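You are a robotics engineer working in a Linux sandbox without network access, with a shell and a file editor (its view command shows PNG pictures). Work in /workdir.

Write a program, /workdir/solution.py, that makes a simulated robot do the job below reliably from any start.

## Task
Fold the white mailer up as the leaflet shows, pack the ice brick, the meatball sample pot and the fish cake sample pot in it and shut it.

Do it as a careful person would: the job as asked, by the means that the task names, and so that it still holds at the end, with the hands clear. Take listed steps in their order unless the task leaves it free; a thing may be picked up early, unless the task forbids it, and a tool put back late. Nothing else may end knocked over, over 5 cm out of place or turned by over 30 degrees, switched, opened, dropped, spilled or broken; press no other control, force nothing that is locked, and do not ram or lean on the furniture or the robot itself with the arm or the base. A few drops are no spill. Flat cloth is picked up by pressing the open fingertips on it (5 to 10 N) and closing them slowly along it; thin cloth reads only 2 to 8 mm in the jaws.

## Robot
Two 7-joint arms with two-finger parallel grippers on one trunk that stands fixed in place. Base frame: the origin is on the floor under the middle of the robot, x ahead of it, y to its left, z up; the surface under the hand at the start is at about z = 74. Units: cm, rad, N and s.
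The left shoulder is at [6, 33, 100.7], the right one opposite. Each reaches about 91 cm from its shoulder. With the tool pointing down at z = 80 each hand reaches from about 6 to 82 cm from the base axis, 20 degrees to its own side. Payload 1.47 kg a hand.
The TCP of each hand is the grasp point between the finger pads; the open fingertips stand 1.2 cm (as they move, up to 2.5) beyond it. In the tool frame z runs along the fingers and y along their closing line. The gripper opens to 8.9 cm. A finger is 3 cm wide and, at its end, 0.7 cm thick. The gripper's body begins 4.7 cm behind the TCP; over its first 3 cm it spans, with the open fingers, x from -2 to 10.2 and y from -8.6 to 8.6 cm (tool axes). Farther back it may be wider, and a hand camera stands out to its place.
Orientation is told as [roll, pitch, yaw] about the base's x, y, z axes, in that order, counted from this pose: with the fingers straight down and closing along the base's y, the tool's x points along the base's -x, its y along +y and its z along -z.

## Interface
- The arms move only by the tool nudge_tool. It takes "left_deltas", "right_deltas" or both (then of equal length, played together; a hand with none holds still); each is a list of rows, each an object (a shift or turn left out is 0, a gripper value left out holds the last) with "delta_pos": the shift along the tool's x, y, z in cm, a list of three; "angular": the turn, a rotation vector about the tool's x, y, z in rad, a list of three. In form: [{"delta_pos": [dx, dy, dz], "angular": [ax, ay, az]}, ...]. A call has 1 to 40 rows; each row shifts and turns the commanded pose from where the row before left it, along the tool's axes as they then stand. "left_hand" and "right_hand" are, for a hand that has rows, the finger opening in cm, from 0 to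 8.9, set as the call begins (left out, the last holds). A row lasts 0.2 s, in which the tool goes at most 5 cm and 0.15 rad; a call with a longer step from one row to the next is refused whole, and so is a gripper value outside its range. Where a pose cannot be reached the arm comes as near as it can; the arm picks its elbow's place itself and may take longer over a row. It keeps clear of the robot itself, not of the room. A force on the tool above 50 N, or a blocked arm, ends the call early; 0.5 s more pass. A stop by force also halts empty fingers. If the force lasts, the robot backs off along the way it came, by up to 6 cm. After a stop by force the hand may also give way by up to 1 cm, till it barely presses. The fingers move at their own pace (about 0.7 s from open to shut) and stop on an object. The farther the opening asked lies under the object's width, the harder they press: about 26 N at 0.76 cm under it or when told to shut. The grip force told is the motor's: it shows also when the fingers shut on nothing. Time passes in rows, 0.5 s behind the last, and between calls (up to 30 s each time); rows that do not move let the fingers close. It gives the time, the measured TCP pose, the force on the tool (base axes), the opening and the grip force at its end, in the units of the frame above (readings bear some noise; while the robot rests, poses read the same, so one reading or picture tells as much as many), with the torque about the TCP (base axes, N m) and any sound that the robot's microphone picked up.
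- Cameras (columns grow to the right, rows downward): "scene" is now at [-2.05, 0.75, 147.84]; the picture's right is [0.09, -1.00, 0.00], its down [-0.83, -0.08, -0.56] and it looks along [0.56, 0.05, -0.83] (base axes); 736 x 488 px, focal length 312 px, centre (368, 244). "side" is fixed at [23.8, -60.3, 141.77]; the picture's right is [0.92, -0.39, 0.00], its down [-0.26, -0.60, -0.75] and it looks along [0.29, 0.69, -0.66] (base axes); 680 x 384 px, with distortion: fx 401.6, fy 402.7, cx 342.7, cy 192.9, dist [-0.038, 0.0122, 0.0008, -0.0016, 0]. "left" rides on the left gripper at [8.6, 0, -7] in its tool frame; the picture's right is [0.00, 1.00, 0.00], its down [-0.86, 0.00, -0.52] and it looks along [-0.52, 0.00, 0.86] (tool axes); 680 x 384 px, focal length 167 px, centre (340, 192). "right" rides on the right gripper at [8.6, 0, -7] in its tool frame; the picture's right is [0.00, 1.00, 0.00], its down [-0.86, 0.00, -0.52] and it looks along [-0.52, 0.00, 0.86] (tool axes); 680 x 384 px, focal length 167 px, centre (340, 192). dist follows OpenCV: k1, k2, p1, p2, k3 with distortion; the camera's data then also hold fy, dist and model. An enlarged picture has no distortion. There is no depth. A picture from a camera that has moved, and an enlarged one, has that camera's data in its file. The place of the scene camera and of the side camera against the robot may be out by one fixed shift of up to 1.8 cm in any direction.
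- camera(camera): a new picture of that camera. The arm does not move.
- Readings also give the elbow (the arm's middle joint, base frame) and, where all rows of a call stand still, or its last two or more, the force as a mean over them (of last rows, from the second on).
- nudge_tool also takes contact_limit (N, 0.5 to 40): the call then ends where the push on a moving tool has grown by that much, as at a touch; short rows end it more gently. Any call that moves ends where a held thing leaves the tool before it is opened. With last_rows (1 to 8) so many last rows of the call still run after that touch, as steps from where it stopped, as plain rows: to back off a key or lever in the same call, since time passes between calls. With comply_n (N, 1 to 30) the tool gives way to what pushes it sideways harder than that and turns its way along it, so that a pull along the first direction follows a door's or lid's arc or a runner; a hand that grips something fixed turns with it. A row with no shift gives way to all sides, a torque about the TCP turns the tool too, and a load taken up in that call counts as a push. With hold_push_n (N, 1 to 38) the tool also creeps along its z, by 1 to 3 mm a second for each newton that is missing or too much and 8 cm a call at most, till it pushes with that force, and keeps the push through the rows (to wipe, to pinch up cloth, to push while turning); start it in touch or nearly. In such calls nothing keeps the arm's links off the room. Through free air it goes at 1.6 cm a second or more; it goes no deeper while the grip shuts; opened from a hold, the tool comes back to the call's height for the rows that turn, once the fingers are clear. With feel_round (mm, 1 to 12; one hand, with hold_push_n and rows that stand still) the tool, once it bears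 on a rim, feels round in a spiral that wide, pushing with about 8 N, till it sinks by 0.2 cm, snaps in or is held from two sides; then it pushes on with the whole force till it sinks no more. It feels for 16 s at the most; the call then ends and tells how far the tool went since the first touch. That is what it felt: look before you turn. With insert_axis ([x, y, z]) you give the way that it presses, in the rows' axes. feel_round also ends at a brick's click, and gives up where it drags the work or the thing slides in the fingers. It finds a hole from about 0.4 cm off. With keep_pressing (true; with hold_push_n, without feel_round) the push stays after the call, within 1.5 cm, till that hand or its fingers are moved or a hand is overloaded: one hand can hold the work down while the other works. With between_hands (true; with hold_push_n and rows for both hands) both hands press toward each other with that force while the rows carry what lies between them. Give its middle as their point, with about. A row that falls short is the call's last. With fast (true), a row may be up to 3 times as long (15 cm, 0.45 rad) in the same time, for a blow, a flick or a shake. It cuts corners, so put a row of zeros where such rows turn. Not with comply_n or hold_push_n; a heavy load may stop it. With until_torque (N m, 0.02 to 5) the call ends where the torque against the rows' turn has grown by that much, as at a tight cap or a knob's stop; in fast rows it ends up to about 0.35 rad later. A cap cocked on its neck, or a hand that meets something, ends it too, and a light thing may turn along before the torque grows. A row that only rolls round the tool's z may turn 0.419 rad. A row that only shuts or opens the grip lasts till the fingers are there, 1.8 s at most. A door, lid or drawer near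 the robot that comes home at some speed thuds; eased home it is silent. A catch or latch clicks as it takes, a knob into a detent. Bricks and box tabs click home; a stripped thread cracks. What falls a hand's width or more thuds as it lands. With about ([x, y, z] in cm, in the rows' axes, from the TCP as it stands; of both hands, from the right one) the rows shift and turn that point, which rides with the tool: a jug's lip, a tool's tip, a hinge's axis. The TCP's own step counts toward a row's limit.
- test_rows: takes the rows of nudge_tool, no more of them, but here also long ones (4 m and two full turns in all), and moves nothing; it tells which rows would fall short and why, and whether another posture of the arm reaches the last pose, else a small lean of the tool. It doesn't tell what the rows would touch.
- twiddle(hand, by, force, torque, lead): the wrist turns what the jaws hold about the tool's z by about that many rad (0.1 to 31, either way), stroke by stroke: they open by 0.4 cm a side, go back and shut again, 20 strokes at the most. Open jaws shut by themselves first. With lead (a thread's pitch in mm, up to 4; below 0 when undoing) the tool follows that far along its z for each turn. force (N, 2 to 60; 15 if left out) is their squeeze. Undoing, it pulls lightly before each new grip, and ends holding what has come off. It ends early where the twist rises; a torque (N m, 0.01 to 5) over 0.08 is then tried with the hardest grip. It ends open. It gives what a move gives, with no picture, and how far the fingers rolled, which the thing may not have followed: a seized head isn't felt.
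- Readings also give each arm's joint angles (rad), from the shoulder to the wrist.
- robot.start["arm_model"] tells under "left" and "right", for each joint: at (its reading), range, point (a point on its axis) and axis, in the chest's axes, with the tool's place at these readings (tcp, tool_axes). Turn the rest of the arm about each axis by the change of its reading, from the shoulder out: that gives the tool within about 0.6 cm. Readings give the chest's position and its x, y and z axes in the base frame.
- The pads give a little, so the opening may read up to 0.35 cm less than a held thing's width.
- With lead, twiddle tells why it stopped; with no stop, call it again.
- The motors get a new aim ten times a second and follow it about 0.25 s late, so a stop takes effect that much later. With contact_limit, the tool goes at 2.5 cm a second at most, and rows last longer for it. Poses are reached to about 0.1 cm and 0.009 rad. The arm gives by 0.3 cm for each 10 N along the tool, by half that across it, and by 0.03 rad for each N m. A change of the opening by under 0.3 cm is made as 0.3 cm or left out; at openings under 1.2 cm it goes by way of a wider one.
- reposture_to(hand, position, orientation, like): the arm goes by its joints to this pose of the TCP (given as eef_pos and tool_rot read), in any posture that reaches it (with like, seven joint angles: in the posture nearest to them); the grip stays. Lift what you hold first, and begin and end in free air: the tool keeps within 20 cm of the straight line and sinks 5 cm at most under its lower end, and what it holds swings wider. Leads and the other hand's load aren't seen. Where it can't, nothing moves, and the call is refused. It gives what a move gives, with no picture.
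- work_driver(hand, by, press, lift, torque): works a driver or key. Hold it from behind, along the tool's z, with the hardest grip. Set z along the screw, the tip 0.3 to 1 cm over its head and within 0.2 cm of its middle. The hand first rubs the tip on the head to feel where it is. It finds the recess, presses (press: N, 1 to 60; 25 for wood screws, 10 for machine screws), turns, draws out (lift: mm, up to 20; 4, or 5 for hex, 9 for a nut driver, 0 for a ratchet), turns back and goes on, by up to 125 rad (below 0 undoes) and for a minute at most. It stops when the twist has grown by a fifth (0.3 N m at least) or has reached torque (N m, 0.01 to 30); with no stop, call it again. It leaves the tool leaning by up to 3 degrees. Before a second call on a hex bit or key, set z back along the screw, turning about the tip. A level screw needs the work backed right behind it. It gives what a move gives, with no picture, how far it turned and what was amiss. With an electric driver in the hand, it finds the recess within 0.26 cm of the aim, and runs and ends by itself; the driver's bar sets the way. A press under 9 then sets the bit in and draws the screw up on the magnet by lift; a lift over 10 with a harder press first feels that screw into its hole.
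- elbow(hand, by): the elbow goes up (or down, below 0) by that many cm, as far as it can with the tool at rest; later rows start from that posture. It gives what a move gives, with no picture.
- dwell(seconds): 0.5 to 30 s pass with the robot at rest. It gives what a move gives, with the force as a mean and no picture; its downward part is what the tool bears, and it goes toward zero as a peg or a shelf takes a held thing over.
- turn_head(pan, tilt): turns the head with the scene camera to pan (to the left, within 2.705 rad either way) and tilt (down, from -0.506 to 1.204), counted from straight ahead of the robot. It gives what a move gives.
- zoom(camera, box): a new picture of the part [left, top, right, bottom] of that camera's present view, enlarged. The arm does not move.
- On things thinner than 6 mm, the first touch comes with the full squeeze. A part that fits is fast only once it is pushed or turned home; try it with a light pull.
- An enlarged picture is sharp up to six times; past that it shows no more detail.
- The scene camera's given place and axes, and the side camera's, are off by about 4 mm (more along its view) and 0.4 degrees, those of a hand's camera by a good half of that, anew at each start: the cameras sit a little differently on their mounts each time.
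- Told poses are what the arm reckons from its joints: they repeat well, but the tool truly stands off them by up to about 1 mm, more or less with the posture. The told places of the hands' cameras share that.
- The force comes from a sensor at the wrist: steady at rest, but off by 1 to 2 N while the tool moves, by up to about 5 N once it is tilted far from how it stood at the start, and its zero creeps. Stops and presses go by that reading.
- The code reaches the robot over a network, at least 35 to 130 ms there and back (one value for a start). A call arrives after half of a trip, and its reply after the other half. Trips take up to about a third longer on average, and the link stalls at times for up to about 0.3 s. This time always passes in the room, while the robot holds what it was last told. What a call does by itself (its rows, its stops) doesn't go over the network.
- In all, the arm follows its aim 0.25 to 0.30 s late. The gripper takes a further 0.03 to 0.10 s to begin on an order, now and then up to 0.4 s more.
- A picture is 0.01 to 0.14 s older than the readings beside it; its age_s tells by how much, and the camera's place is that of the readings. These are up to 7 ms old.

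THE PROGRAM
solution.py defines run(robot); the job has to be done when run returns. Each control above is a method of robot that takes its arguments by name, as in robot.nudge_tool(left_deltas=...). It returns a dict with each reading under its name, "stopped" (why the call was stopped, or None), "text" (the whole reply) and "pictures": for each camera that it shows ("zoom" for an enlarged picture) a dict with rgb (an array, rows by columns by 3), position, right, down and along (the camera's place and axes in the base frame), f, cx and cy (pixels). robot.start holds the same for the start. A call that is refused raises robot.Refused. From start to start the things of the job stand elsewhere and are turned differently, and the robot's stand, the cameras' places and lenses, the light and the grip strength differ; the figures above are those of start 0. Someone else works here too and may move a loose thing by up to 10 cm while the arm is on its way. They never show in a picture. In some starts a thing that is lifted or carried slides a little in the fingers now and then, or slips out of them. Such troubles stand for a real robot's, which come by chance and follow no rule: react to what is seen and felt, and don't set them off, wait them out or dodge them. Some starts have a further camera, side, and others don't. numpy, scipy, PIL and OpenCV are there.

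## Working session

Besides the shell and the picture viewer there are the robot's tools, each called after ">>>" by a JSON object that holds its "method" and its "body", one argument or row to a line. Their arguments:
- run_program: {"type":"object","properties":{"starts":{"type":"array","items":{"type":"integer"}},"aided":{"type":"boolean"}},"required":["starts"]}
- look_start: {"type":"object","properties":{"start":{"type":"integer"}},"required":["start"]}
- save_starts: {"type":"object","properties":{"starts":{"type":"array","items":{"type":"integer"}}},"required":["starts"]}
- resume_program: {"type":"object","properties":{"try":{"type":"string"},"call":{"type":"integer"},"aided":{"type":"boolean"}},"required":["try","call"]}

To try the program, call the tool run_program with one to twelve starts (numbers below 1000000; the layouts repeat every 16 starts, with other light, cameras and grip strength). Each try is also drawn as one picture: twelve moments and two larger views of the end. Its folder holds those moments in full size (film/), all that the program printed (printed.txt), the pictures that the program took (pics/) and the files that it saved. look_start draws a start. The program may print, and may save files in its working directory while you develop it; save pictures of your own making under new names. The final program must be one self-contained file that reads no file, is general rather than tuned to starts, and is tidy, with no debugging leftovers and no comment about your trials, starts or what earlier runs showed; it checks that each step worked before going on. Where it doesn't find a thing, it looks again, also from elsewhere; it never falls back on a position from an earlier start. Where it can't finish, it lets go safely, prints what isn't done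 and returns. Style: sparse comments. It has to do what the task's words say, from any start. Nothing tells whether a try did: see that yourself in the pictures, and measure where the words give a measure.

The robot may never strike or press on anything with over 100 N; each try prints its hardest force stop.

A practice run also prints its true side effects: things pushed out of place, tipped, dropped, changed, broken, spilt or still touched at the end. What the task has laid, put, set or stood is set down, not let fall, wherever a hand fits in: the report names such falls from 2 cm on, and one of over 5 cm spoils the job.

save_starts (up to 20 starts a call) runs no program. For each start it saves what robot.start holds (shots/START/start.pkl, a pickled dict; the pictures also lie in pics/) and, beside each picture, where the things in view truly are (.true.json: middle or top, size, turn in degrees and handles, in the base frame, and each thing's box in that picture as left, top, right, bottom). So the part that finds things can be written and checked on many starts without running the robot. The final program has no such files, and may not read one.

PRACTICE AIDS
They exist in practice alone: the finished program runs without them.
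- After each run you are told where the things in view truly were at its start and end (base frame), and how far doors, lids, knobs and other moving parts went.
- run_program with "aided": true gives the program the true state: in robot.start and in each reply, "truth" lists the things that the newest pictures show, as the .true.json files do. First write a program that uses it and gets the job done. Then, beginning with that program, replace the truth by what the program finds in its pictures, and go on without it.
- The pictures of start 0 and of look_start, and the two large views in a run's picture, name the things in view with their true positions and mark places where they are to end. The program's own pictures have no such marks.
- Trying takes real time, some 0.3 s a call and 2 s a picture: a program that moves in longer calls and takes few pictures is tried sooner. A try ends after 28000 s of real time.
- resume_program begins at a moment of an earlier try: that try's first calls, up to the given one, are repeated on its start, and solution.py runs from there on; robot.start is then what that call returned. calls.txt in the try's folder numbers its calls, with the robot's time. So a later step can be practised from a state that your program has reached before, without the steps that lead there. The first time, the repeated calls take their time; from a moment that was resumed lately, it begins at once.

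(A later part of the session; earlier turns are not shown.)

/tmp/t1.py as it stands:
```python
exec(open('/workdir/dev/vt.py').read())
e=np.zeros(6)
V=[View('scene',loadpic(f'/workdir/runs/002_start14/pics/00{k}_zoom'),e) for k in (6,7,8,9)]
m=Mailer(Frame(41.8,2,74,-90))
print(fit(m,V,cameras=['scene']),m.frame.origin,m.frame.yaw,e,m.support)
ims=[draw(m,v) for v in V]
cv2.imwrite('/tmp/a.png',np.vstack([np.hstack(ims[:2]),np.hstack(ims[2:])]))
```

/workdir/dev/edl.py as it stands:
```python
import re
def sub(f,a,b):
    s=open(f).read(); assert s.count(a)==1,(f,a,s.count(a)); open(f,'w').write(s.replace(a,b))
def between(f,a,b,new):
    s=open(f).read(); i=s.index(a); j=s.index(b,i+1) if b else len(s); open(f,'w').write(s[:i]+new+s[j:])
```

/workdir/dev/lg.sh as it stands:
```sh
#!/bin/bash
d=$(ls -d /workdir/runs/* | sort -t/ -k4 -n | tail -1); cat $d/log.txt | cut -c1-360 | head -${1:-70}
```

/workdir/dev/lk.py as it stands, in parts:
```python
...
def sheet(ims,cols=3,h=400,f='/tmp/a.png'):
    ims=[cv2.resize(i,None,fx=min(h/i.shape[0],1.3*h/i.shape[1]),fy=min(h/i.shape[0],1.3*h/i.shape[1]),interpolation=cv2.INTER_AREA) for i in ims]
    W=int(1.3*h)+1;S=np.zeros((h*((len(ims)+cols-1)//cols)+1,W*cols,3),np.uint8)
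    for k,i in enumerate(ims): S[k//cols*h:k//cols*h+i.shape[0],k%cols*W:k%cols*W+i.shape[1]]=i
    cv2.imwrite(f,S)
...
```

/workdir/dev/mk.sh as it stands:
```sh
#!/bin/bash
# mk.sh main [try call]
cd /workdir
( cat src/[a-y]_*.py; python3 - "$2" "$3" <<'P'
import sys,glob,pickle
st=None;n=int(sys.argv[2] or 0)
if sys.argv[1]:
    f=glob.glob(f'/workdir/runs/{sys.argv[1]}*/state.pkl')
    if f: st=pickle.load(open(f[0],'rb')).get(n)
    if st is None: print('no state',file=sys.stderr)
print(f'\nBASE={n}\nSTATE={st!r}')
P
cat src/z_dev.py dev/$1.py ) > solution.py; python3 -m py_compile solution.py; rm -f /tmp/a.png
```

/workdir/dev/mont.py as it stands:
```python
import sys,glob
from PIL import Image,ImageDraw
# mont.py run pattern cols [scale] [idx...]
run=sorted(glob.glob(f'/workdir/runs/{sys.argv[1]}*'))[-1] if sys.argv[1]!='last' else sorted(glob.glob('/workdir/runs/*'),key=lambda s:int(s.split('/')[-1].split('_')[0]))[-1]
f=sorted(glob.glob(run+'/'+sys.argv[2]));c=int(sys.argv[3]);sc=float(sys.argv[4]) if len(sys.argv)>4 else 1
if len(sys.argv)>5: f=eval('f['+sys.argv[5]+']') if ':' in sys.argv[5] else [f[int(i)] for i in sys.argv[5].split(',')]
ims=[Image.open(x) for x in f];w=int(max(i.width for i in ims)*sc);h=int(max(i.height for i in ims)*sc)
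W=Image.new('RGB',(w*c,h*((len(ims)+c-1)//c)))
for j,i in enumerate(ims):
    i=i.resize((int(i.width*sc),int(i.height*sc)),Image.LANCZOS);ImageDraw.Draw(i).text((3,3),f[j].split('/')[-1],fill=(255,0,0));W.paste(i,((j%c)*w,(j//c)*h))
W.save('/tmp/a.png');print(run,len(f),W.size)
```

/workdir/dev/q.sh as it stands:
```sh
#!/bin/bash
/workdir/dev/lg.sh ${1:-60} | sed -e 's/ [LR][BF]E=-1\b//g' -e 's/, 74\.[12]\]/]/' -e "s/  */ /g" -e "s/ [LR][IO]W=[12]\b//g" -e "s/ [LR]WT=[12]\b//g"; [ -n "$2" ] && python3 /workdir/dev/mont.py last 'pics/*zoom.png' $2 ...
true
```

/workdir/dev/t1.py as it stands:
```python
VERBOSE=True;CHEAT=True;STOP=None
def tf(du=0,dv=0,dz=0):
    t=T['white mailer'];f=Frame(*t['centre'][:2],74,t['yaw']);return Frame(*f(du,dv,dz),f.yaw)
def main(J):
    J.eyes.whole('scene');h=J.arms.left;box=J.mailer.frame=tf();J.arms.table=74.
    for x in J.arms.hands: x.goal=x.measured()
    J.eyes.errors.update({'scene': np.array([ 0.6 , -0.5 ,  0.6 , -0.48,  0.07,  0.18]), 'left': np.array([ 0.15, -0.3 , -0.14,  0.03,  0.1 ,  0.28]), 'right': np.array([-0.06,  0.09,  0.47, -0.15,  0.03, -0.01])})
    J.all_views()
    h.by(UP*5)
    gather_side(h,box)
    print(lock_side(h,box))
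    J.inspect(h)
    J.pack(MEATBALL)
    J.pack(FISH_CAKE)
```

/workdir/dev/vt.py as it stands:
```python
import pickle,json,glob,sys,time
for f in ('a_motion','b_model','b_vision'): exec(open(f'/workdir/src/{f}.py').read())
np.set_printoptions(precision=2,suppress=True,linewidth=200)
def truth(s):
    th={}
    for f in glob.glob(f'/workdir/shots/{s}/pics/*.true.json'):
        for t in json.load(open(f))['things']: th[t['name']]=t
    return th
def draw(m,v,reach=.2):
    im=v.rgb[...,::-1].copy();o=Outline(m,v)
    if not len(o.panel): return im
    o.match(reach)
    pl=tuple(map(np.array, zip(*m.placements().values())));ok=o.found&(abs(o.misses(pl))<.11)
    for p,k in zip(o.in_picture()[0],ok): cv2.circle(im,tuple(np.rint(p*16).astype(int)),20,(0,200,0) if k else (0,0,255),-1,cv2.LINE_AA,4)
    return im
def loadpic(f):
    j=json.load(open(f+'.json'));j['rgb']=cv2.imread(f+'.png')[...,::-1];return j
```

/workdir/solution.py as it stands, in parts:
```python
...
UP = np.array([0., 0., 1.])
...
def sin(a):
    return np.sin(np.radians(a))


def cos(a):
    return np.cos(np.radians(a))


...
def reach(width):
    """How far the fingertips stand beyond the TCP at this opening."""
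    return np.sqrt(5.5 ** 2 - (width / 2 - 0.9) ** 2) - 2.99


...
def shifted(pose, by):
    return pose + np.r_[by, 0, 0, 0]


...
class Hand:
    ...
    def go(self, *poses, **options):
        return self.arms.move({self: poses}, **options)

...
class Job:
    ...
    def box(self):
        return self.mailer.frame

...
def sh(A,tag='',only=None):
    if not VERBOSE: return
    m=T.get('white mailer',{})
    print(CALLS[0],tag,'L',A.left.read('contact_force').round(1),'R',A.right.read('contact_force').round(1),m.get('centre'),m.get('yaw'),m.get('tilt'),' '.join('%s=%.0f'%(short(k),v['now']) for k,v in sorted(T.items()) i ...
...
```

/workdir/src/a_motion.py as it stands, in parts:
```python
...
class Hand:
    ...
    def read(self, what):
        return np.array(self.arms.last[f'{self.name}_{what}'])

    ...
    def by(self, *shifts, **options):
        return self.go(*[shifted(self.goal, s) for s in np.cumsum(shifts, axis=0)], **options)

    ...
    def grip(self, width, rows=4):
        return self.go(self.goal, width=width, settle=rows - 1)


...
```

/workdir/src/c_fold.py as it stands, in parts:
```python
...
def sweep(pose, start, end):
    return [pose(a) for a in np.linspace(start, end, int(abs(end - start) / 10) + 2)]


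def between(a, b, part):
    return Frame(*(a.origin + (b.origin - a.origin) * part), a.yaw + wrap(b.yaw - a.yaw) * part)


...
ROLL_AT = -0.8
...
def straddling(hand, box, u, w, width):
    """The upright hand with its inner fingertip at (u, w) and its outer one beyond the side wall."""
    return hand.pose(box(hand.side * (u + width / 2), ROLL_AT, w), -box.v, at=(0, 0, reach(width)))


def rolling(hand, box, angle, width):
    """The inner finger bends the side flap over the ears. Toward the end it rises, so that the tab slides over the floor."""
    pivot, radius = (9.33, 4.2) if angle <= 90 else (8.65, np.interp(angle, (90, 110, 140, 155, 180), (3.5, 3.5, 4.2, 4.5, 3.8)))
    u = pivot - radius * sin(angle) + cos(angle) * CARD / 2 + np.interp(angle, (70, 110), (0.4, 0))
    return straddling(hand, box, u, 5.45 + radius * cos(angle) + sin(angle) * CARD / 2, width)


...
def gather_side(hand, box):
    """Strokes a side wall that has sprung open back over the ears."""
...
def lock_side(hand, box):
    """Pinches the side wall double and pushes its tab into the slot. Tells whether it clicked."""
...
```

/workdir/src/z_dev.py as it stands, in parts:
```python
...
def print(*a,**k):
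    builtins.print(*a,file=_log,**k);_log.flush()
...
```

```bash
cd /workdir && sed -i "2s/b_vision/b_zeyes/" /tmp/e1.py && cat >> /tmp/e1.py <<'EOF'
f='/workdir/src/c_fold.py'
between(f,"def gather_side(","def lock_side(",'''def gather_side(hand, box):
    """Stands a side wall that has sprung open up with the outer finger, and brings the inner one down on its flap."""
    s = hand.side

    def pose(angle, lean=50, width=7.):
        point = box(s * (9.5 + 3.8 * cos(angle)), ROLL_AT, 3.8 * sin(angle))
        return hand.pose(point, -box.v, box.u * s * lean, (0, -s * width / 2, reach(width)))

    hand.go(shifted(pose(35), box.u * s * 3 + UP * 9), shifted(pose(35), box.u * s * 3), width=7)
    hand.go(*sweep(pose, 35, 88), step=0.8)
    sh(hand.arms, 'gather')
    hand.go(pose(88, 30, 5), width=5, step=0.5)
    hand.go(pose(88, 15, 5), rolling(hand, box, 120, 5), step=0.6)
    sh(hand.arms, 'gathered')


''')
EOF
python3 /tmp/e1.py && sed -i 's/    h.by(UP\*5)/    h.by(UP*5);stand_by(h,box);pinch_front(J.arms.right,box)/; s/    J.inspect(h)/    stand_by(h,box);release_front(J.arms.right,box);J.inspect(h)/' dev/t1.py && dev/mk.sh t1 064 344; sed -i 's/^BASE=344/BASE=353/' solution.py
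```

```text
(no output)
```

>>> {"method": "resume_program", "body": {
  "try": "064_start3",
  "call": 353,
  "aided": true
}}

```text
start 3: the program ran to its end; ended at 759 s after 94 calls; force stops 0; side effects: none; picture: runs/069_start3/film.png
truly, at the start (base frame, cm): white mailer middle [38.8, -4.6, 74.1], turned -67.0 degrees; ice brick middle [39.5, -27.9, 75.0], turned -95.0 degrees; white mailer inside top [39.2, -4.5, 74.3], turned -67.0 degrees; meatball sample pot middle [60.1, 22.6, 75.1], turned -88.0 degrees; fish cake sample pot middle [47.7, 18.6, 75.1], turned -61.0 degrees; white mailer right outer wall middle [43.6, -15.7, 74.1], turned to -0.0 degrees (shut 90.0, open 0.0); white mailer right wall top middle [44.7, -18.4, 74.1], turned to -0.0 degrees (shut 90.0, open 0.0); white mailer right inner wall middle [45.9, -21.1, 74.1], turned to 0.0 degrees (shut 90.0, open 0.0); white mailer right back ear middle [50.3, -11.9, 74.1], turned to 0.0 degrees (shut 90.0, open 0.0); white mailer right front ear middle [36.2, -18.0, 74.1], turned to -0.0 degrees (shut 90.0, open 0.0); white mailer back wall middle [46.0, -1.5, 74.1], turned to -0.0 degrees (shut 90.0, open 0.0); white mailer front wall middle [31.7, -7.7, 74.1], turned to 0.0 degrees (shut 90.0, open 0.0); white mailer right lid wing middle [57.1, -7.8, 74.1], turned to 0.0 degrees (shut 90.0, open 0.0); white mailer lid middle [53.0, 1.5, 74.1], turned to -0.0 degrees (shut 90.0, open 0.0); white mailer left back ear middle [41.4, 8.7, 74.1], turned to 0.0 degrees (shut 90.0, open 0.0); white mailer left lid wing middle [49.1, 10.8, 74.1], turned to 0.0 degrees (shut 90.0, open 0.0)
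truly, at the end (base frame, cm): white mailer middle [44.8, 0.0, 74.1], turned 89.0 degrees; ice brick middle [43.6, -4.2, 75.3], turned -92.0 degrees; white mailer inside top [44.4, 0.0, 74.3], turned 89.0 degrees; meatball sample pot middle [42.3, 2.0, 75.4], turned -79.0 degrees; fish cake sample pot middle [46.2, 4.3, 75.4], turned -62.0 degrees; white mailer left lid wing middle [39.5, -10.0, 84.5], turned to 0.2 degrees (shut 90.0, open 0.0); white mailer right lid wing middle [39.8, 10.2, 84.5], turned to 0.1 degrees (shut 90.0, open 0.0); white mailer left wall top middle [44.7, -9.0, 79.5], turned to 87.5 degrees (shut 90.0, open 0.0); white mailer right wall top middle [45.0, 9.0, 79.5], turned to 88.7 degrees (shut 90.0, open 0.0); white mailer left front ear middle [47.6, -9.1, 76.6], turned to 89.4 degrees (shut 90.0, open 0.0); white mailer left outer wall middle [44.7, -9.3, 76.8], turned to 89.5 degrees (shut 90.0, open 0.0); white mailer right front ear middle [47.9, 9.0, 76.6], turned to 89.4 degrees (shut 90.0, open 0.0); white mailer right outer wall middle [45.0, 9.4, 76.8], turned to 89.5 degrees (shut 90.0, open 0.0); white mailer left inner wall middle [44.7, -8.6, 76.9], turned to 91.7 degrees (shut 90.0, open 0.0); white mailer right inner wall middle [45.0, 8.6, 76.9], turned to 90.5 degrees (shut 90.0, open 0.0); white mailer tuck flap middle [39.6, 0.1, 91.7], turned to 0.1 degrees (shut 90.0, open 0.0)
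truly, parts that move: white mailer right outer wall turns from 90 (shut) to 0 (open) degrees: -0 at the start, -0 to 90.5 on the way, 89.5 at the end; white mailer right wall top turns from 90 (shut) to 0 (open) degrees: -0 at the start, -0 to 88.7 on the way, 88.7 at the end; white mailer right inner wall turns from 90 (shut) to 0 (open) degrees: 0 at the start, 0 to 109.7 on the way, 90.5 at the end; white mailer right back ear turns from 90 (shut) to 0 (open) degrees: 0 at the start, 0 to 90.3 on the way, 89.4 at the end; white mailer right front ear turns from 90 (shut) to 0 (open) degrees: -0 at the start, -0 to 90.3 on the way, 89.4 at the end; white mailer back wall turns from 90 (shut) to 0 (open) degrees: -0 at the start, -0 to 89.4 on the way, 89.4 at the end; white mailer front wall turns from 90 (shut) to 0 (open) degrees: 0 at the start, 0 to 90.8 on the way, 90.3 at the end; white mailer right lid wing turns from 90 (shut) to 0 (open) degrees: 0 at the start, 0 to 0.1 on the way, 0.1 at the end
```

```bash
cd /workdir && dev/q.sh 80 | grep -v ^touch
```

```text
366 NOTE ['heard: thud']
367 gather L [-3.2 -0.4 2.7] R [ 1. -0.6 23.9] [45.2, -0.2] 90.0 0 FW=91 LIW=92 LOW=90 LWT=88 RBE=89 RFE=89 RIW=63 ROW=86 RWT=55
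369 gathered L [ 0.5 -1.2 0.9] R [ 0.2 -0.8 25.3] [45.2, -0.3] 90.0 0 BW=89 FW=91 LIW=92 LOW=90 LWT=88 RBE=90 RFE=90 RIW=68 ROW=81 RWT=59
380 pinch 0.91 L [ 2.8 0.4 -2.6] R [ 1. -0.6 23.9] [45.2, -0.2] 90.0 0 BW=89 FW=91 LIW=92 LOW=90 LWT=88 RBE=90 RFE=90 RIW=110 ROW=90 RWT=70
381 push 0.91 L [-7.7 7.5 23.2] R [ 2.1 -0.4 22.9] [45.2, -0.2] 90.0 0 BW=89 FW=91 LIW=92 LOW=90 LWT=88 RBE=90 RFE=90 RIW=106 ROW=90 RWT=74
383 pinch 0.96 L [ 3.2 -2.7 -10.5] R [-0.7 -2.9 26.3] [45.1, -0.2, 74.4] 91.0 1 BW=89 FW=90 LIW=92 LOW=90 LWT=88 RBE=90 RFE=90 RIW=103 ROW=90 RWT=78
384 push 0.96 L [-3.6 5. 8.3] R [ 1.5 0.3 23.6] [45.2, -0.2] 90.0 0 BW=89 FW=90 LIW=92 LOW=90 LWT=88 RBE=90 RFE=90 RIW=102 ROW=90 RWT=78
386 pinch 0.96 L [ 1.5 -2.2 -12.5] R [-1.2 -3.4 27.9] [45.2, -0.2, 74.6] 90.0 2 BW=89 FW=90 LIW=92 LOW=90 LWT=88 RBE=90 RFE=90 RIW=103 ROW=90 RWT=77
387 push 0.91 L [-0.5 2.4 -1.6] R [ 1. 1. 23.5] [45.2, -0.2] 90.0 0 BW=89 FW=90 LIW=92 LOW=90 LWT=88 RBE=90 RFE=90 RIW=102 ROW=90 RWT=78
393 NOTE ['heard: click']
394 press L [-3.8 0.8 11.3] R [ 1.7 0.9 23.5] [45.2, -0.2] 90.0 0 FW=90 LIW=92 LOW=90 LWT=88 RBE=90 RFE=90 RIW=90 ROW=90 RWT=89
True
403 look [44.9 -0.25] 89.0 q=0.75 err [ 0.1 -0.05] 0.0 
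404 spot ice (array([43.62, -4.26]), -1) ('err', array([ 0.12, -0.06]), -92.0)
404 spot meat None None
404 spot fish None None
407 spot meat (array([48.97, 20.49]), 5) ('err', array([0.57, 0.09]), -77.0)
409 spot meat (array([48.69, 20.46]), 44) ('err', array([0.29, 0.06]), -77.0)
422 look [44.88 -0.23] 89.1 q=0.78 err [ 0.08 -0.03] 0.1 
423 spot ice (array([43.64, -4.42]), -1) ('err', array([ 0.04, -0.02]), -92.0)
423 spot meat (array([42.46, 1.8 ]), 0) ('err', array([ 0.16, -0. ]), -79.0)
423 spot fish None None
packed [1.99 2.46]
428 spot fish (array([63.37, 34.07]), 2) ('err', array([ 0.27, -0.03]), -61.0)
443 look [44.92 0.01] 89.4 q=0.76 err [0.12 0.01] 0.4 
444 spot ice (array([43.69, -4.23]), -1) ('err', array([ 0.09, -0.03]), -92.0)
444 spot meat (array([42.41, 1.95]), 0) ('err', array([ 0.11, -0.05]), -79.0)
444 spot fish (array([46.34, 4.26]), 1) ('err', array([ 0.14, -0.04]), -62.0)
packed [ 4.26 -1.38]
```

```bash
cd /workdir && sed -n '345,357p' runs/064*/calls.txt | cut -c1-200; sed -n '345,357p' runs/069*/calls.txt | cut -c1-200;  cat > /tmp/t.py <<'EOF'
exec(open('/workdir/dev/lk.py').read())
d=glob.glob('/workdir/runs/064*')[0]
calls=[int(l.split()[0]) for l in open(d+'/calls.txt') if l.split()[-1] in('zoom','camera')]
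pics=sorted(glob.glob(d+'/pics/*.png'),key=lambda f:int(f.split('/')[-1].split('_')[0]))
pm=dict(zip(calls[::-1],pics[::-1]))
sheet([cv2.imread(pm[c]) for c in (353,355)],2,400)
EOF
python3 /tmp/t.py; grep -A3 "^350" runs/064*/log.txt | cut -c1-300
```

```text
345 613.8 s nudge_tool
346 613.9 s camera
347 614.9 s nudge_tool
348 617.5 s nudge_tool
349 619.5 s nudge_tool
350 623.6 s nudge_tool
351 624.7 s nudge_tool
352 624.8 s zoom
353 624.9 s zoom
354 626.2 s nudge_tool
355 626.3 s camera
356 627.3 s nudge_tool
357 628.8 s nudge_tool
345 613.8 s nudge_tool
346 613.9 s camera
347 614.9 s nudge_tool
348 617.5 s nudge_tool
349 619.5 s nudge_tool
350 623.6 s nudge_tool
351 624.7 s nudge_tool
352 624.8 s zoom
353 625.0 s zoom
354 625.1 s camera
355 625.2 s camera
356 625.2 s camera
357 625.3 s camera
350 STOP stopped in row 18 (left hand): the held thing left the tool; the commanded pose is now the measured 
353 look [45.04 -0.32] 90.6 q=0.41 err [ 0.04 -0.02] 0.6 
355 spot meat (array([42.88,  3.7 ]), 0) ('err', array([-0.12,  0.  ]), -102.0)
357 STOP stopped in row 4 (left hand): the force on the tool changed by as much as was asked; the commanded p
```

View /tmp/a.png

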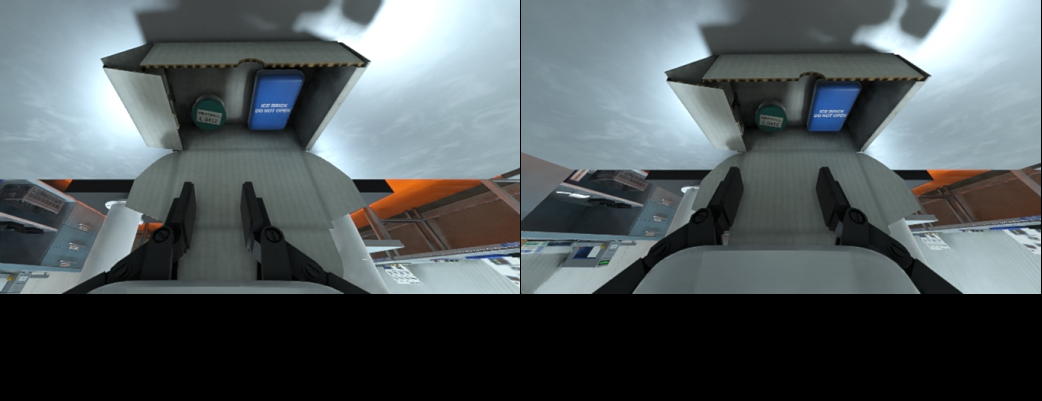

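```bash
cd /workdir && ls runs/069*/pics | grep png | tail -22 | head -9; python3 - <<'EOF'
exec(open('/workdir/dev/lk.py').read())
d=glob.glob('/workdir/runs/069*')[0]
sheet([cv2.imread(f) for f in sorted(glob.glob(d+'/pics/*_left.png'))[-6:]],3,300)
print(sorted(glob.glob(d+'/pics/*_left.png'))[-6:])
EOF
```

```text
405_zoom.png
406_scene.png
407_scene.png
408_left.png
409_right.png
456_zoom.png
457_zoom.png
458_zoom.png
461_left.png
['/workdir/runs/069_start3/pics/408_left.png', '/workdir/runs/069_start3/pics/461_left.png', '/workdir/runs/069_start3/pics/463_left.png', '/workdir/runs/069_start3/pics/483_left.png']
```

View /tmp/a.png

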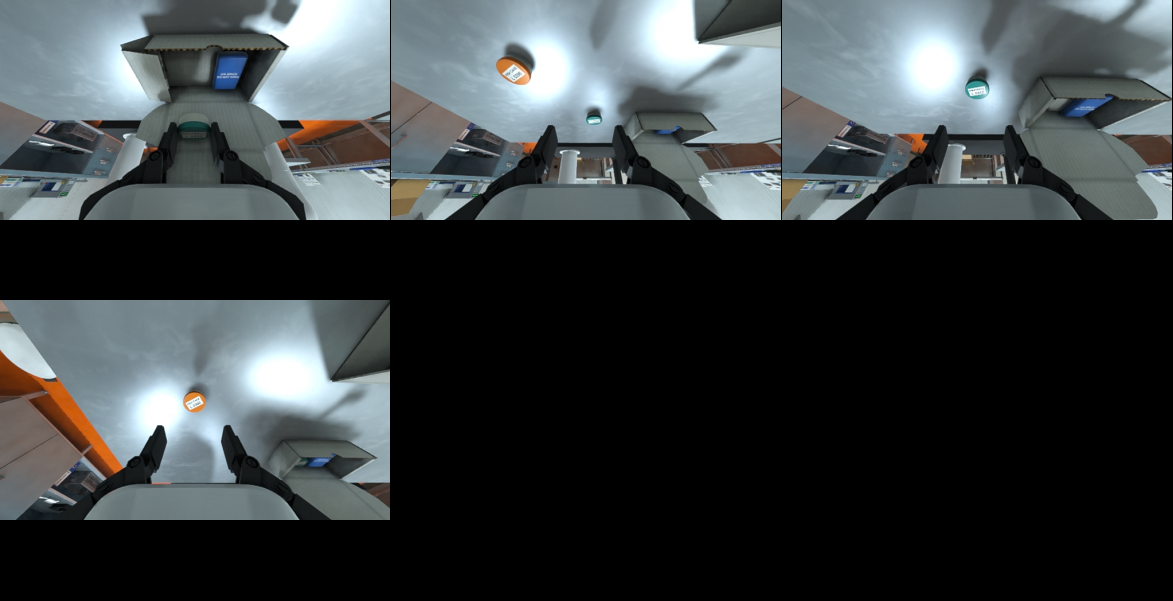

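```bash
cd /workdir && cat > /tmp/e1.py <<'EOF'
exec(open('/workdir/dev/edl.py').read())
f='/workdir/src/c_fold.py'
between(f,"    for height in (1.8, 2.2, 2.6):","    hand.grip(3)\n    hand.go(straddling",'''    for height in (1.8, 2.2, 2.6):
        hand.go(straddling(hand, box, 8.92, height - 0.4, 0), straddling(hand, box, 8.92, height, 0), width=0, step=0.12, settle=2)
        sh(hand.arms, f'pinch {hand.width}')
        if hand.width < 1.2:
            hand.by(UP * -1.3, step=0.15, settle=2)
            break
        hand.grip(2.2)
''')
EOF
python3 /tmp/e1.py; cat > dev/full.py <<'EOF'
VERBOSE=False;CHEAT=True;STOP=None
EOF
cat > dev/r.sh <<'EOF'
#!/bin/bash
# r.sh run [from-pattern]
grep -v -E '^touch|^resumed' /workdir/runs/$1_*/log.txt | sed -e 's/array//g' -e 's/np.float64//g' -e 's/, 74\.[12]\]/]/' -e "s/  */ /g" -e "s/\[ /[/g" -e "s/ \]/]/g" | cut -c1-${W:-220} | sed -n "/${2:-.}/,\$p" | head -${3:-200}
EOF
chmod +x dev/r.sh; dev/mk.sh full
```

```text
(no output)
```

>>> {"method": "run_program", "body": {
  "starts": [1,7,9],
  "aided": true
}}

```text
start 1: the program ran to its end; ended at 695 s after 379 calls; force stops 0; side effects: none; picture: runs/070_start1/film.png
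truly, at the start (base frame, cm): white mailer middle [64.6, 7.7, 74.1], turned 136.0 degrees; ice brick middle [64.8, -22.5, 75.0], turned 145.0 degrees; white mailer inside top [64.3, 7.4, 74.3], turned 136.0 degrees; meatball sample pot middle [61.4, 36.9, 75.1], turned 132.0 degrees; fish cake sample pot middle [57.6, 28.7, 75.1], turned 109.0 degrees; white mailer tuck flap middle [48.8, -8.7, 74.1], turned to -0.0 degrees (shut 90.0, open 0.0); white mailer lid middle [53.9, -3.4, 74.1], turned to -0.0 degrees (shut 90.0, open 0.0); white mailer left lid wing middle [61.1, -10.5, 74.1], turned to 0.0 degrees (shut 90.0, open 0.0); white mailer right lid wing middle [46.6, 3.5, 74.1], turned to 0.0 degrees (shut 90.0, open 0.0); white mailer right inner wall middle [51.7, 20.1, 74.1], turned to 0.0 degrees (shut 90.0, open 0.0); white mailer right wall top middle [53.8, 18.1, 74.1], turned to -0.0 degrees (shut 90.0, open 0.0); white mailer back wall middle [59.2, 2.1, 74.1], turned to -0.0 degrees (shut 90.0, open 0.0); white mailer right back ear middle [51.2, 10.0, 74.1], turned to 0.0 degrees (shut 90.0, open 0.0); white mailer right outer wall middle [56.0, 16.0, 74.1], turned to -0.0 degrees (shut 90.0, open 0.0); white mailer left back ear middle [67.4, -5.6, 74.1], turned to 0.0 degrees (shut 90.0, open 0.0); white mailer right front ear middle [61.8, 21.0, 74.1], turned to -0.0 degrees (shut 90.0, open 0.0)
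truly, at the end (base frame, cm): white mailer middle [55.2, -0.6, 74.1], turned 89.0 degrees; ice brick middle [54.7, -4.7, 75.3], turned 89.0 degrees; white mailer inside top [54.8, -0.6, 74.3], turned 89.0 degrees; meatball sample pot middle [52.9, 1.4, 75.4], turned 99.0 degrees; fish cake sample pot middle [49.2, 44.0, 75.1], turned 110.0 degrees; white mailer tuck flap middle [50.1, -0.6, 91.7], turned to -0.1 degrees (shut 90.0, open 0.0); white mailer lid middle [50.0, -0.6, 84.4], turned to 0.7 degrees (shut 90.0, open 0.0); white mailer right lid wing middle [50.2, 9.6, 84.5], turned to 0.4 degrees (shut 90.0, open 0.0); white mailer left lid wing middle [49.9, -10.7, 84.5], turned to 0.1 degrees (shut 90.0, open 0.0); white mailer right wall top middle [55.4, 8.4, 79.5], turned to 89.3 degrees (shut 90.0, open 0.0); white mailer left wall top middle [55.1, -9.7, 79.5], turned to 89.2 degrees (shut 90.0, open 0.0); white mailer front wall middle [60.4, -0.7, 76.8], turned to 90.6 degrees (shut 90.0, open 0.0); white mailer right inner wall middle [55.4, 8.0, 76.9], turned to 89.9 degrees (shut 90.0, open 0.0); white mailer right front ear middle [58.3, 8.3, 76.6], turned to 89.4 degrees (shut 90.0, open 0.0); white mailer right outer wall middle [55.4, 8.7, 76.8], turned to 89.5 degrees (shut 90.0, open 0.0); white mailer back wall middle [50.1, -0.6, 76.8], turned to 89.4 degrees (shut 90.0, open 0.0)
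truly, parts that move: white mailer tuck flap turns from 90 (shut) to 0 (open) degrees: -0 at the start, -0.1 to 2.2 on the way, -0.1 at the end; white mailer lid turns from 90 (shut) to 0 (open) degrees: -0 at the start, -0.3 to 8.1 on the way, 0.7 at the end; white mailer left lid wing turns from 90 (shut) to 0 (open) degrees: 0 at the start, 0 to 0.2 on the way, 0.1 at the end; white mailer right lid wing turns from 90 (shut) to 0 (open) degrees: 0 at the start, 0 to 0.6 on the way, 0.4 at the end; white mailer right inner wall turns from 90 (shut) to 0 (open) degrees: 0 at the start, 0 to 108.8 on the way, 89.9 at the end; white mailer right wall top turns from 90 (shut) to 0 (open) degrees: -0 at the start, -0 to 99.3 on the way, 89.3 at the end; white mailer back wall turns from 90 (shut) to 0 (open) degrees: -0 at the start, -0 to 147.1 on the way, 89.4 at the end; white mailer right back ear turns from 90 (shut) to 0 (open) degrees: 0 at the start, -25.8 to 157.3 on the way, 89.4 at the end

start 7: the program ran to its end; ended at 862 s after 460 calls; force stops 0; side effects: none; picture: runs/070_start7/film.png
truly, at the start (base frame, cm): white mailer middle [55.6, 3.2, 74.1], turned -132.0 degrees; ice brick middle [56.5, -18.6, 75.0], turned 49.0 degrees; white mailer inside top [55.9, 2.9, 74.3], turned -132.0 degrees; meatball sample pot middle [38.1, 22.9, 75.1], turned -151.0 degrees; fish cake sample pot middle [46.5, 21.5, 75.1], turned -110.0 degrees; white mailer right inner wall middle [43.6, -10.1, 74.1], turned to 0.0 degrees (shut 90.0, open 0.0); white mailer front wall middle [49.8, 8.4, 74.1], turned to 0.0 degrees (shut 90.0, open 0.0); white mailer right wall top middle [45.5, -7.9, 74.1], turned to -0.0 degrees (shut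 90.0, open 0.0); white mailer left front ear middle [57.4, 16.7, 74.1], turned to -0.0 degrees (shut 90.0, open 0.0); white mailer right outer wall middle [47.6, -5.7, 74.1], turned to -0.0 degrees (shut 90.0, open 0.0); white mailer right back ear middle [53.8, -10.3, 74.1], turned to 0.0 degrees (shut 90.0, open 0.0); white mailer right front ear middle [42.4, 0.0, 74.1], turned to -0.0 degrees (shut 90.0, open 0.0); white mailer right lid wing middle [60.3, -14.7, 74.1], turned to 0.0 degrees (shut 90.0, open 0.0); white mailer left outer wall middle [63.6, 12.1, 74.1], turned to -0.0 degrees (shut 90.0, open 0.0); white mailer left wall top middle [65.6, 14.3, 74.1], turned to -0.0 degrees (shut 90.0, open 0.0); white mailer back wall middle [61.4, -2.0, 74.1], turned to -0.0 degrees (shut 90.0, open 0.0)
truly, at the end (base frame, cm): white mailer middle [45.9, -0.6, 74.1], turned 87.0 degrees; ice brick middle [45.3, -4.9, 75.3], turned 89.0 degrees; white mailer inside top [45.5, -0.5, 74.3], turned 87.0 degrees; meatball sample pot middle [43.5, 1.2, 75.4], turned -154.0 degrees; fish cake sample pot middle [47.6, 3.4, 75.4], turned -114.0 degrees; white mailer left wall top middle [45.3, -9.6, 79.5], turned to 89.7 degrees (shut 90.0, open 0.0); white mailer right wall top middle [46.4, 8.4, 79.5], turned to 89.8 degrees (shut 90.0, open 0.0); white mailer left outer wall middle [45.3, -9.9, 76.8], turned to 89.5 degrees (shut 90.0, open 0.0); white mailer left back ear middle [42.5, -9.4, 76.6], turned to 89.4 degrees (shut 90.0, open 0.0); white mailer left inner wall middle [45.3, -9.2, 76.9], turned to 89.5 degrees (shut 90.0, open 0.0); white mailer left lid wing middle [45.3, -8.6, 77.3], turned to 93.2 degrees (shut 90.0, open 0.0); white mailer right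 back ear middle [43.5, 8.6, 76.6], turned to 89.4 degrees (shut 90.0, open 0.0); white mailer left front ear middle [48.3, -9.7, 76.7], turned to 89.4 degrees (shut 90.0, open 0.0); white mailer right outer wall middle [46.4, 8.8, 76.8], turned to 89.5 degrees (shut 90.0, open 0.0); white mailer right inner wall middle [46.4, 8.1, 76.9], turned to 89.4 degrees (shut 90.0, open 0.0); white mailer right lid wing middle [46.3, 7.4, 77.3], turned to 97.6 degrees (shut 90.0, open 0.0)
truly, parts that move: white mailer right inner wall turns from 90 (shut) to 0 (open) degrees: 0 at the start, 0 to 108.5 on the way, 89.4 at the end; white mailer front wall turns from 90 (shut) to 0 (open) degrees: 0 at the start, 0 to 131.5 on the way, 89.1 at the end; white mailer right wall top turns from 90 (shut) to 0 (open) degrees: -0 at the start, -0 to 99.3 on the way, 89.8 at the end; white mailer left front ear turns from 90 (shut) to 0 (open) degrees: -0 at the start, -0.2 to 153 on the way, 89.4 at the end; white mailer right outer wall turns from 90 (shut) to 0 (open) degrees: -0 at the start, -0 to 90.5 on the way, 89.5 at the end; white mailer right back ear turns from 90 (shut) to 0 (open) degrees: 0 at the start, -25.6 to 160.7 on the way, 89.4 at the end; white mailer right front ear turns from 90 (shut) to 0 (open) degrees: -0 at the start, -0 to 155 on the way, 89.4 at the end; white mailer right lid wing turns from 90 (shut) to 0 (open) degrees: 0 at the start, 0 to 164.9 on the way, 97.6 at the end

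start 9: the program ran to its end; ended at 67 s after 45 calls; force stops 0; side effects: sample box lid is still touched; sample box flap is still touched; sample box right dust is still touched; sample box is still touched; picture: runs/070_start9/film.png
truly, at the start (base frame, cm): white mailer middle [45.7, -10.3, 74.1], turned 106.0 degrees; ice brick middle [35.5, -33.3, 75.0], turned 116.0 degrees; white mailer inside top [45.3, -10.4, 74.3], turned 106.0 degrees; meatball sample pot middle [50.5, 14.8, 75.1], turned -77.0 degrees; fish cake sample pot middle [35.1, 17.3, 75.1], turned -105.0 degrees; white mailer left inner wall middle [50.5, -27.6, 74.1], turned to -0.0 degrees (shut 90.0, open 0.0); white mailer left wall top middle [49.7, -24.8, 74.1], turned to -0.0 degrees (shut 90.0, open 0.0); white mailer left back ear middle [41.3, -23.2, 74.1], turned to 0.0 degrees (shut 90.0, open 0.0); white mailer left outer wall middle [48.9, -21.9, 74.1], turned to -0.0 degrees (shut 90.0, open 0.0); white mailer left lid wing middle [33.5, -24.2, 74.1], turned to 0.0 degrees (shut 90.0, open 0.0); white mailer left front ear middle [56.1, -19.1, 74.1], turned to -0.0 degrees (shut 90.0, open 0.0); white mailer back wall middle [38.2, -12.4, 74.1], turned to -0.0 degrees (shut 90.0, open 0.0); white mailer lid middle [30.8, -14.5, 74.1], turned to -0.0 degrees (shut 90.0, open 0.0); white mailer right inner wall middle [40.9, 6.9, 74.1], turned to 0.0 degrees (shut 90.0, open 0.0); white mailer front wall middle [53.2, -8.2, 74.1], turned to 0.0 degrees (shut 90.0, open 0.0); white mailer right wall top middle [41.7, 4.1, 74.1], turned to -0.0 degrees (shut 90.0, open 0.0)
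truly, at the end (base frame, cm): white mailer middle [34.9, -4.5, 74.1], turned 105.0 degrees; ice brick middle [35.2, -44.0, 75.0], turned 90.0 degrees; white mailer inside top [34.5, -4.6, 74.3], turned 105.0 degrees; meatball sample pot middle [50.5, 14.8, 75.1], turned -77.0 degrees; fish cake sample pot middle [49.2, 25.9, 75.1], turned -104.0 degrees; white mailer left lid wing middle [22.5, -18.3, 74.2], turned to 0.2 degrees (shut 90.0, open 0.0); white mailer right front ear middle [39.4, 8.3, 74.2], turned to 0.1 degrees (shut 90.0, open 0.0); white mailer lid middle [19.9, -8.5, 74.1], turned to 0.0 degrees (shut 90.0, open 0.0); white mailer right outer wall middle [31.8, 7.1, 74.2], turned to 0.1 degrees (shut 90.0, open 0.0); white mailer left back ear middle [30.4, -17.3, 74.2], turned to 0.2 degrees (shut 90.0, open 0.0); white mailer front wall middle [42.4, -2.5, 74.2], turned to 0.2 degrees (shut 90.0, open 0.0); white mailer back wall middle [27.3, -6.5, 74.1], turned to -0.0 degrees (shut 90.0, open 0.0); white mailer right wall top middle [31.0, 10.0, 74.2], turned to -0.0 degrees (shut 90.0, open 0.0); white mailer tuck flap middle [12.9, -10.3, 74.2], turned to 0.3 degrees (shut 90.0, open 0.0); white mailer right inner wall middle [30.2, 12.8, 74.2], turned to -0.0 degrees (shut 90.0, open 0.0); white mailer right back ear middle [24.6, 4.4, 74.2], turned to 0.4 degrees (shut 90.0, open 0.0)
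truly, parts that move: white mailer left inner wall turns from 90 (shut) to 0 (open) degrees: -0 at the start, -0 to -0 on the way, -0 at the end; white mailer left wall top turns from 90 (shut) to 0 (open) degrees: -0 at the start, -0 to -0 on the way, -0 at the end; white mailer left back ear turns from 90 (shut) to 0 (open) degrees: 0 at the start, 0 to 0.2 on the way, 0.2 at the end; white mailer left outer wall turns from 90 (shut) to 0 (open) degrees: -0 at the start, -0 to -0 on the way, 0 at the end; white mailer left lid wing turns from 90 (shut) to 0 (open) degrees: 0 at the start, 0 to 0.2 on the way, 0.2 at the end; white mailer left front ear turns from 90 (shut) to 0 (open) degrees: -0 at the start, -0 to -0 on the way, -0 at the end; white mailer back wall turns from 90 (shut) to 0 (open) degrees: -0 at the start, -0 to -0 on the way, -0 at the end; white mailer lid turns from 90 (shut) to 0 (open) degrees: -0 at the start, -0 to -0 on the way, 0 at the end
```

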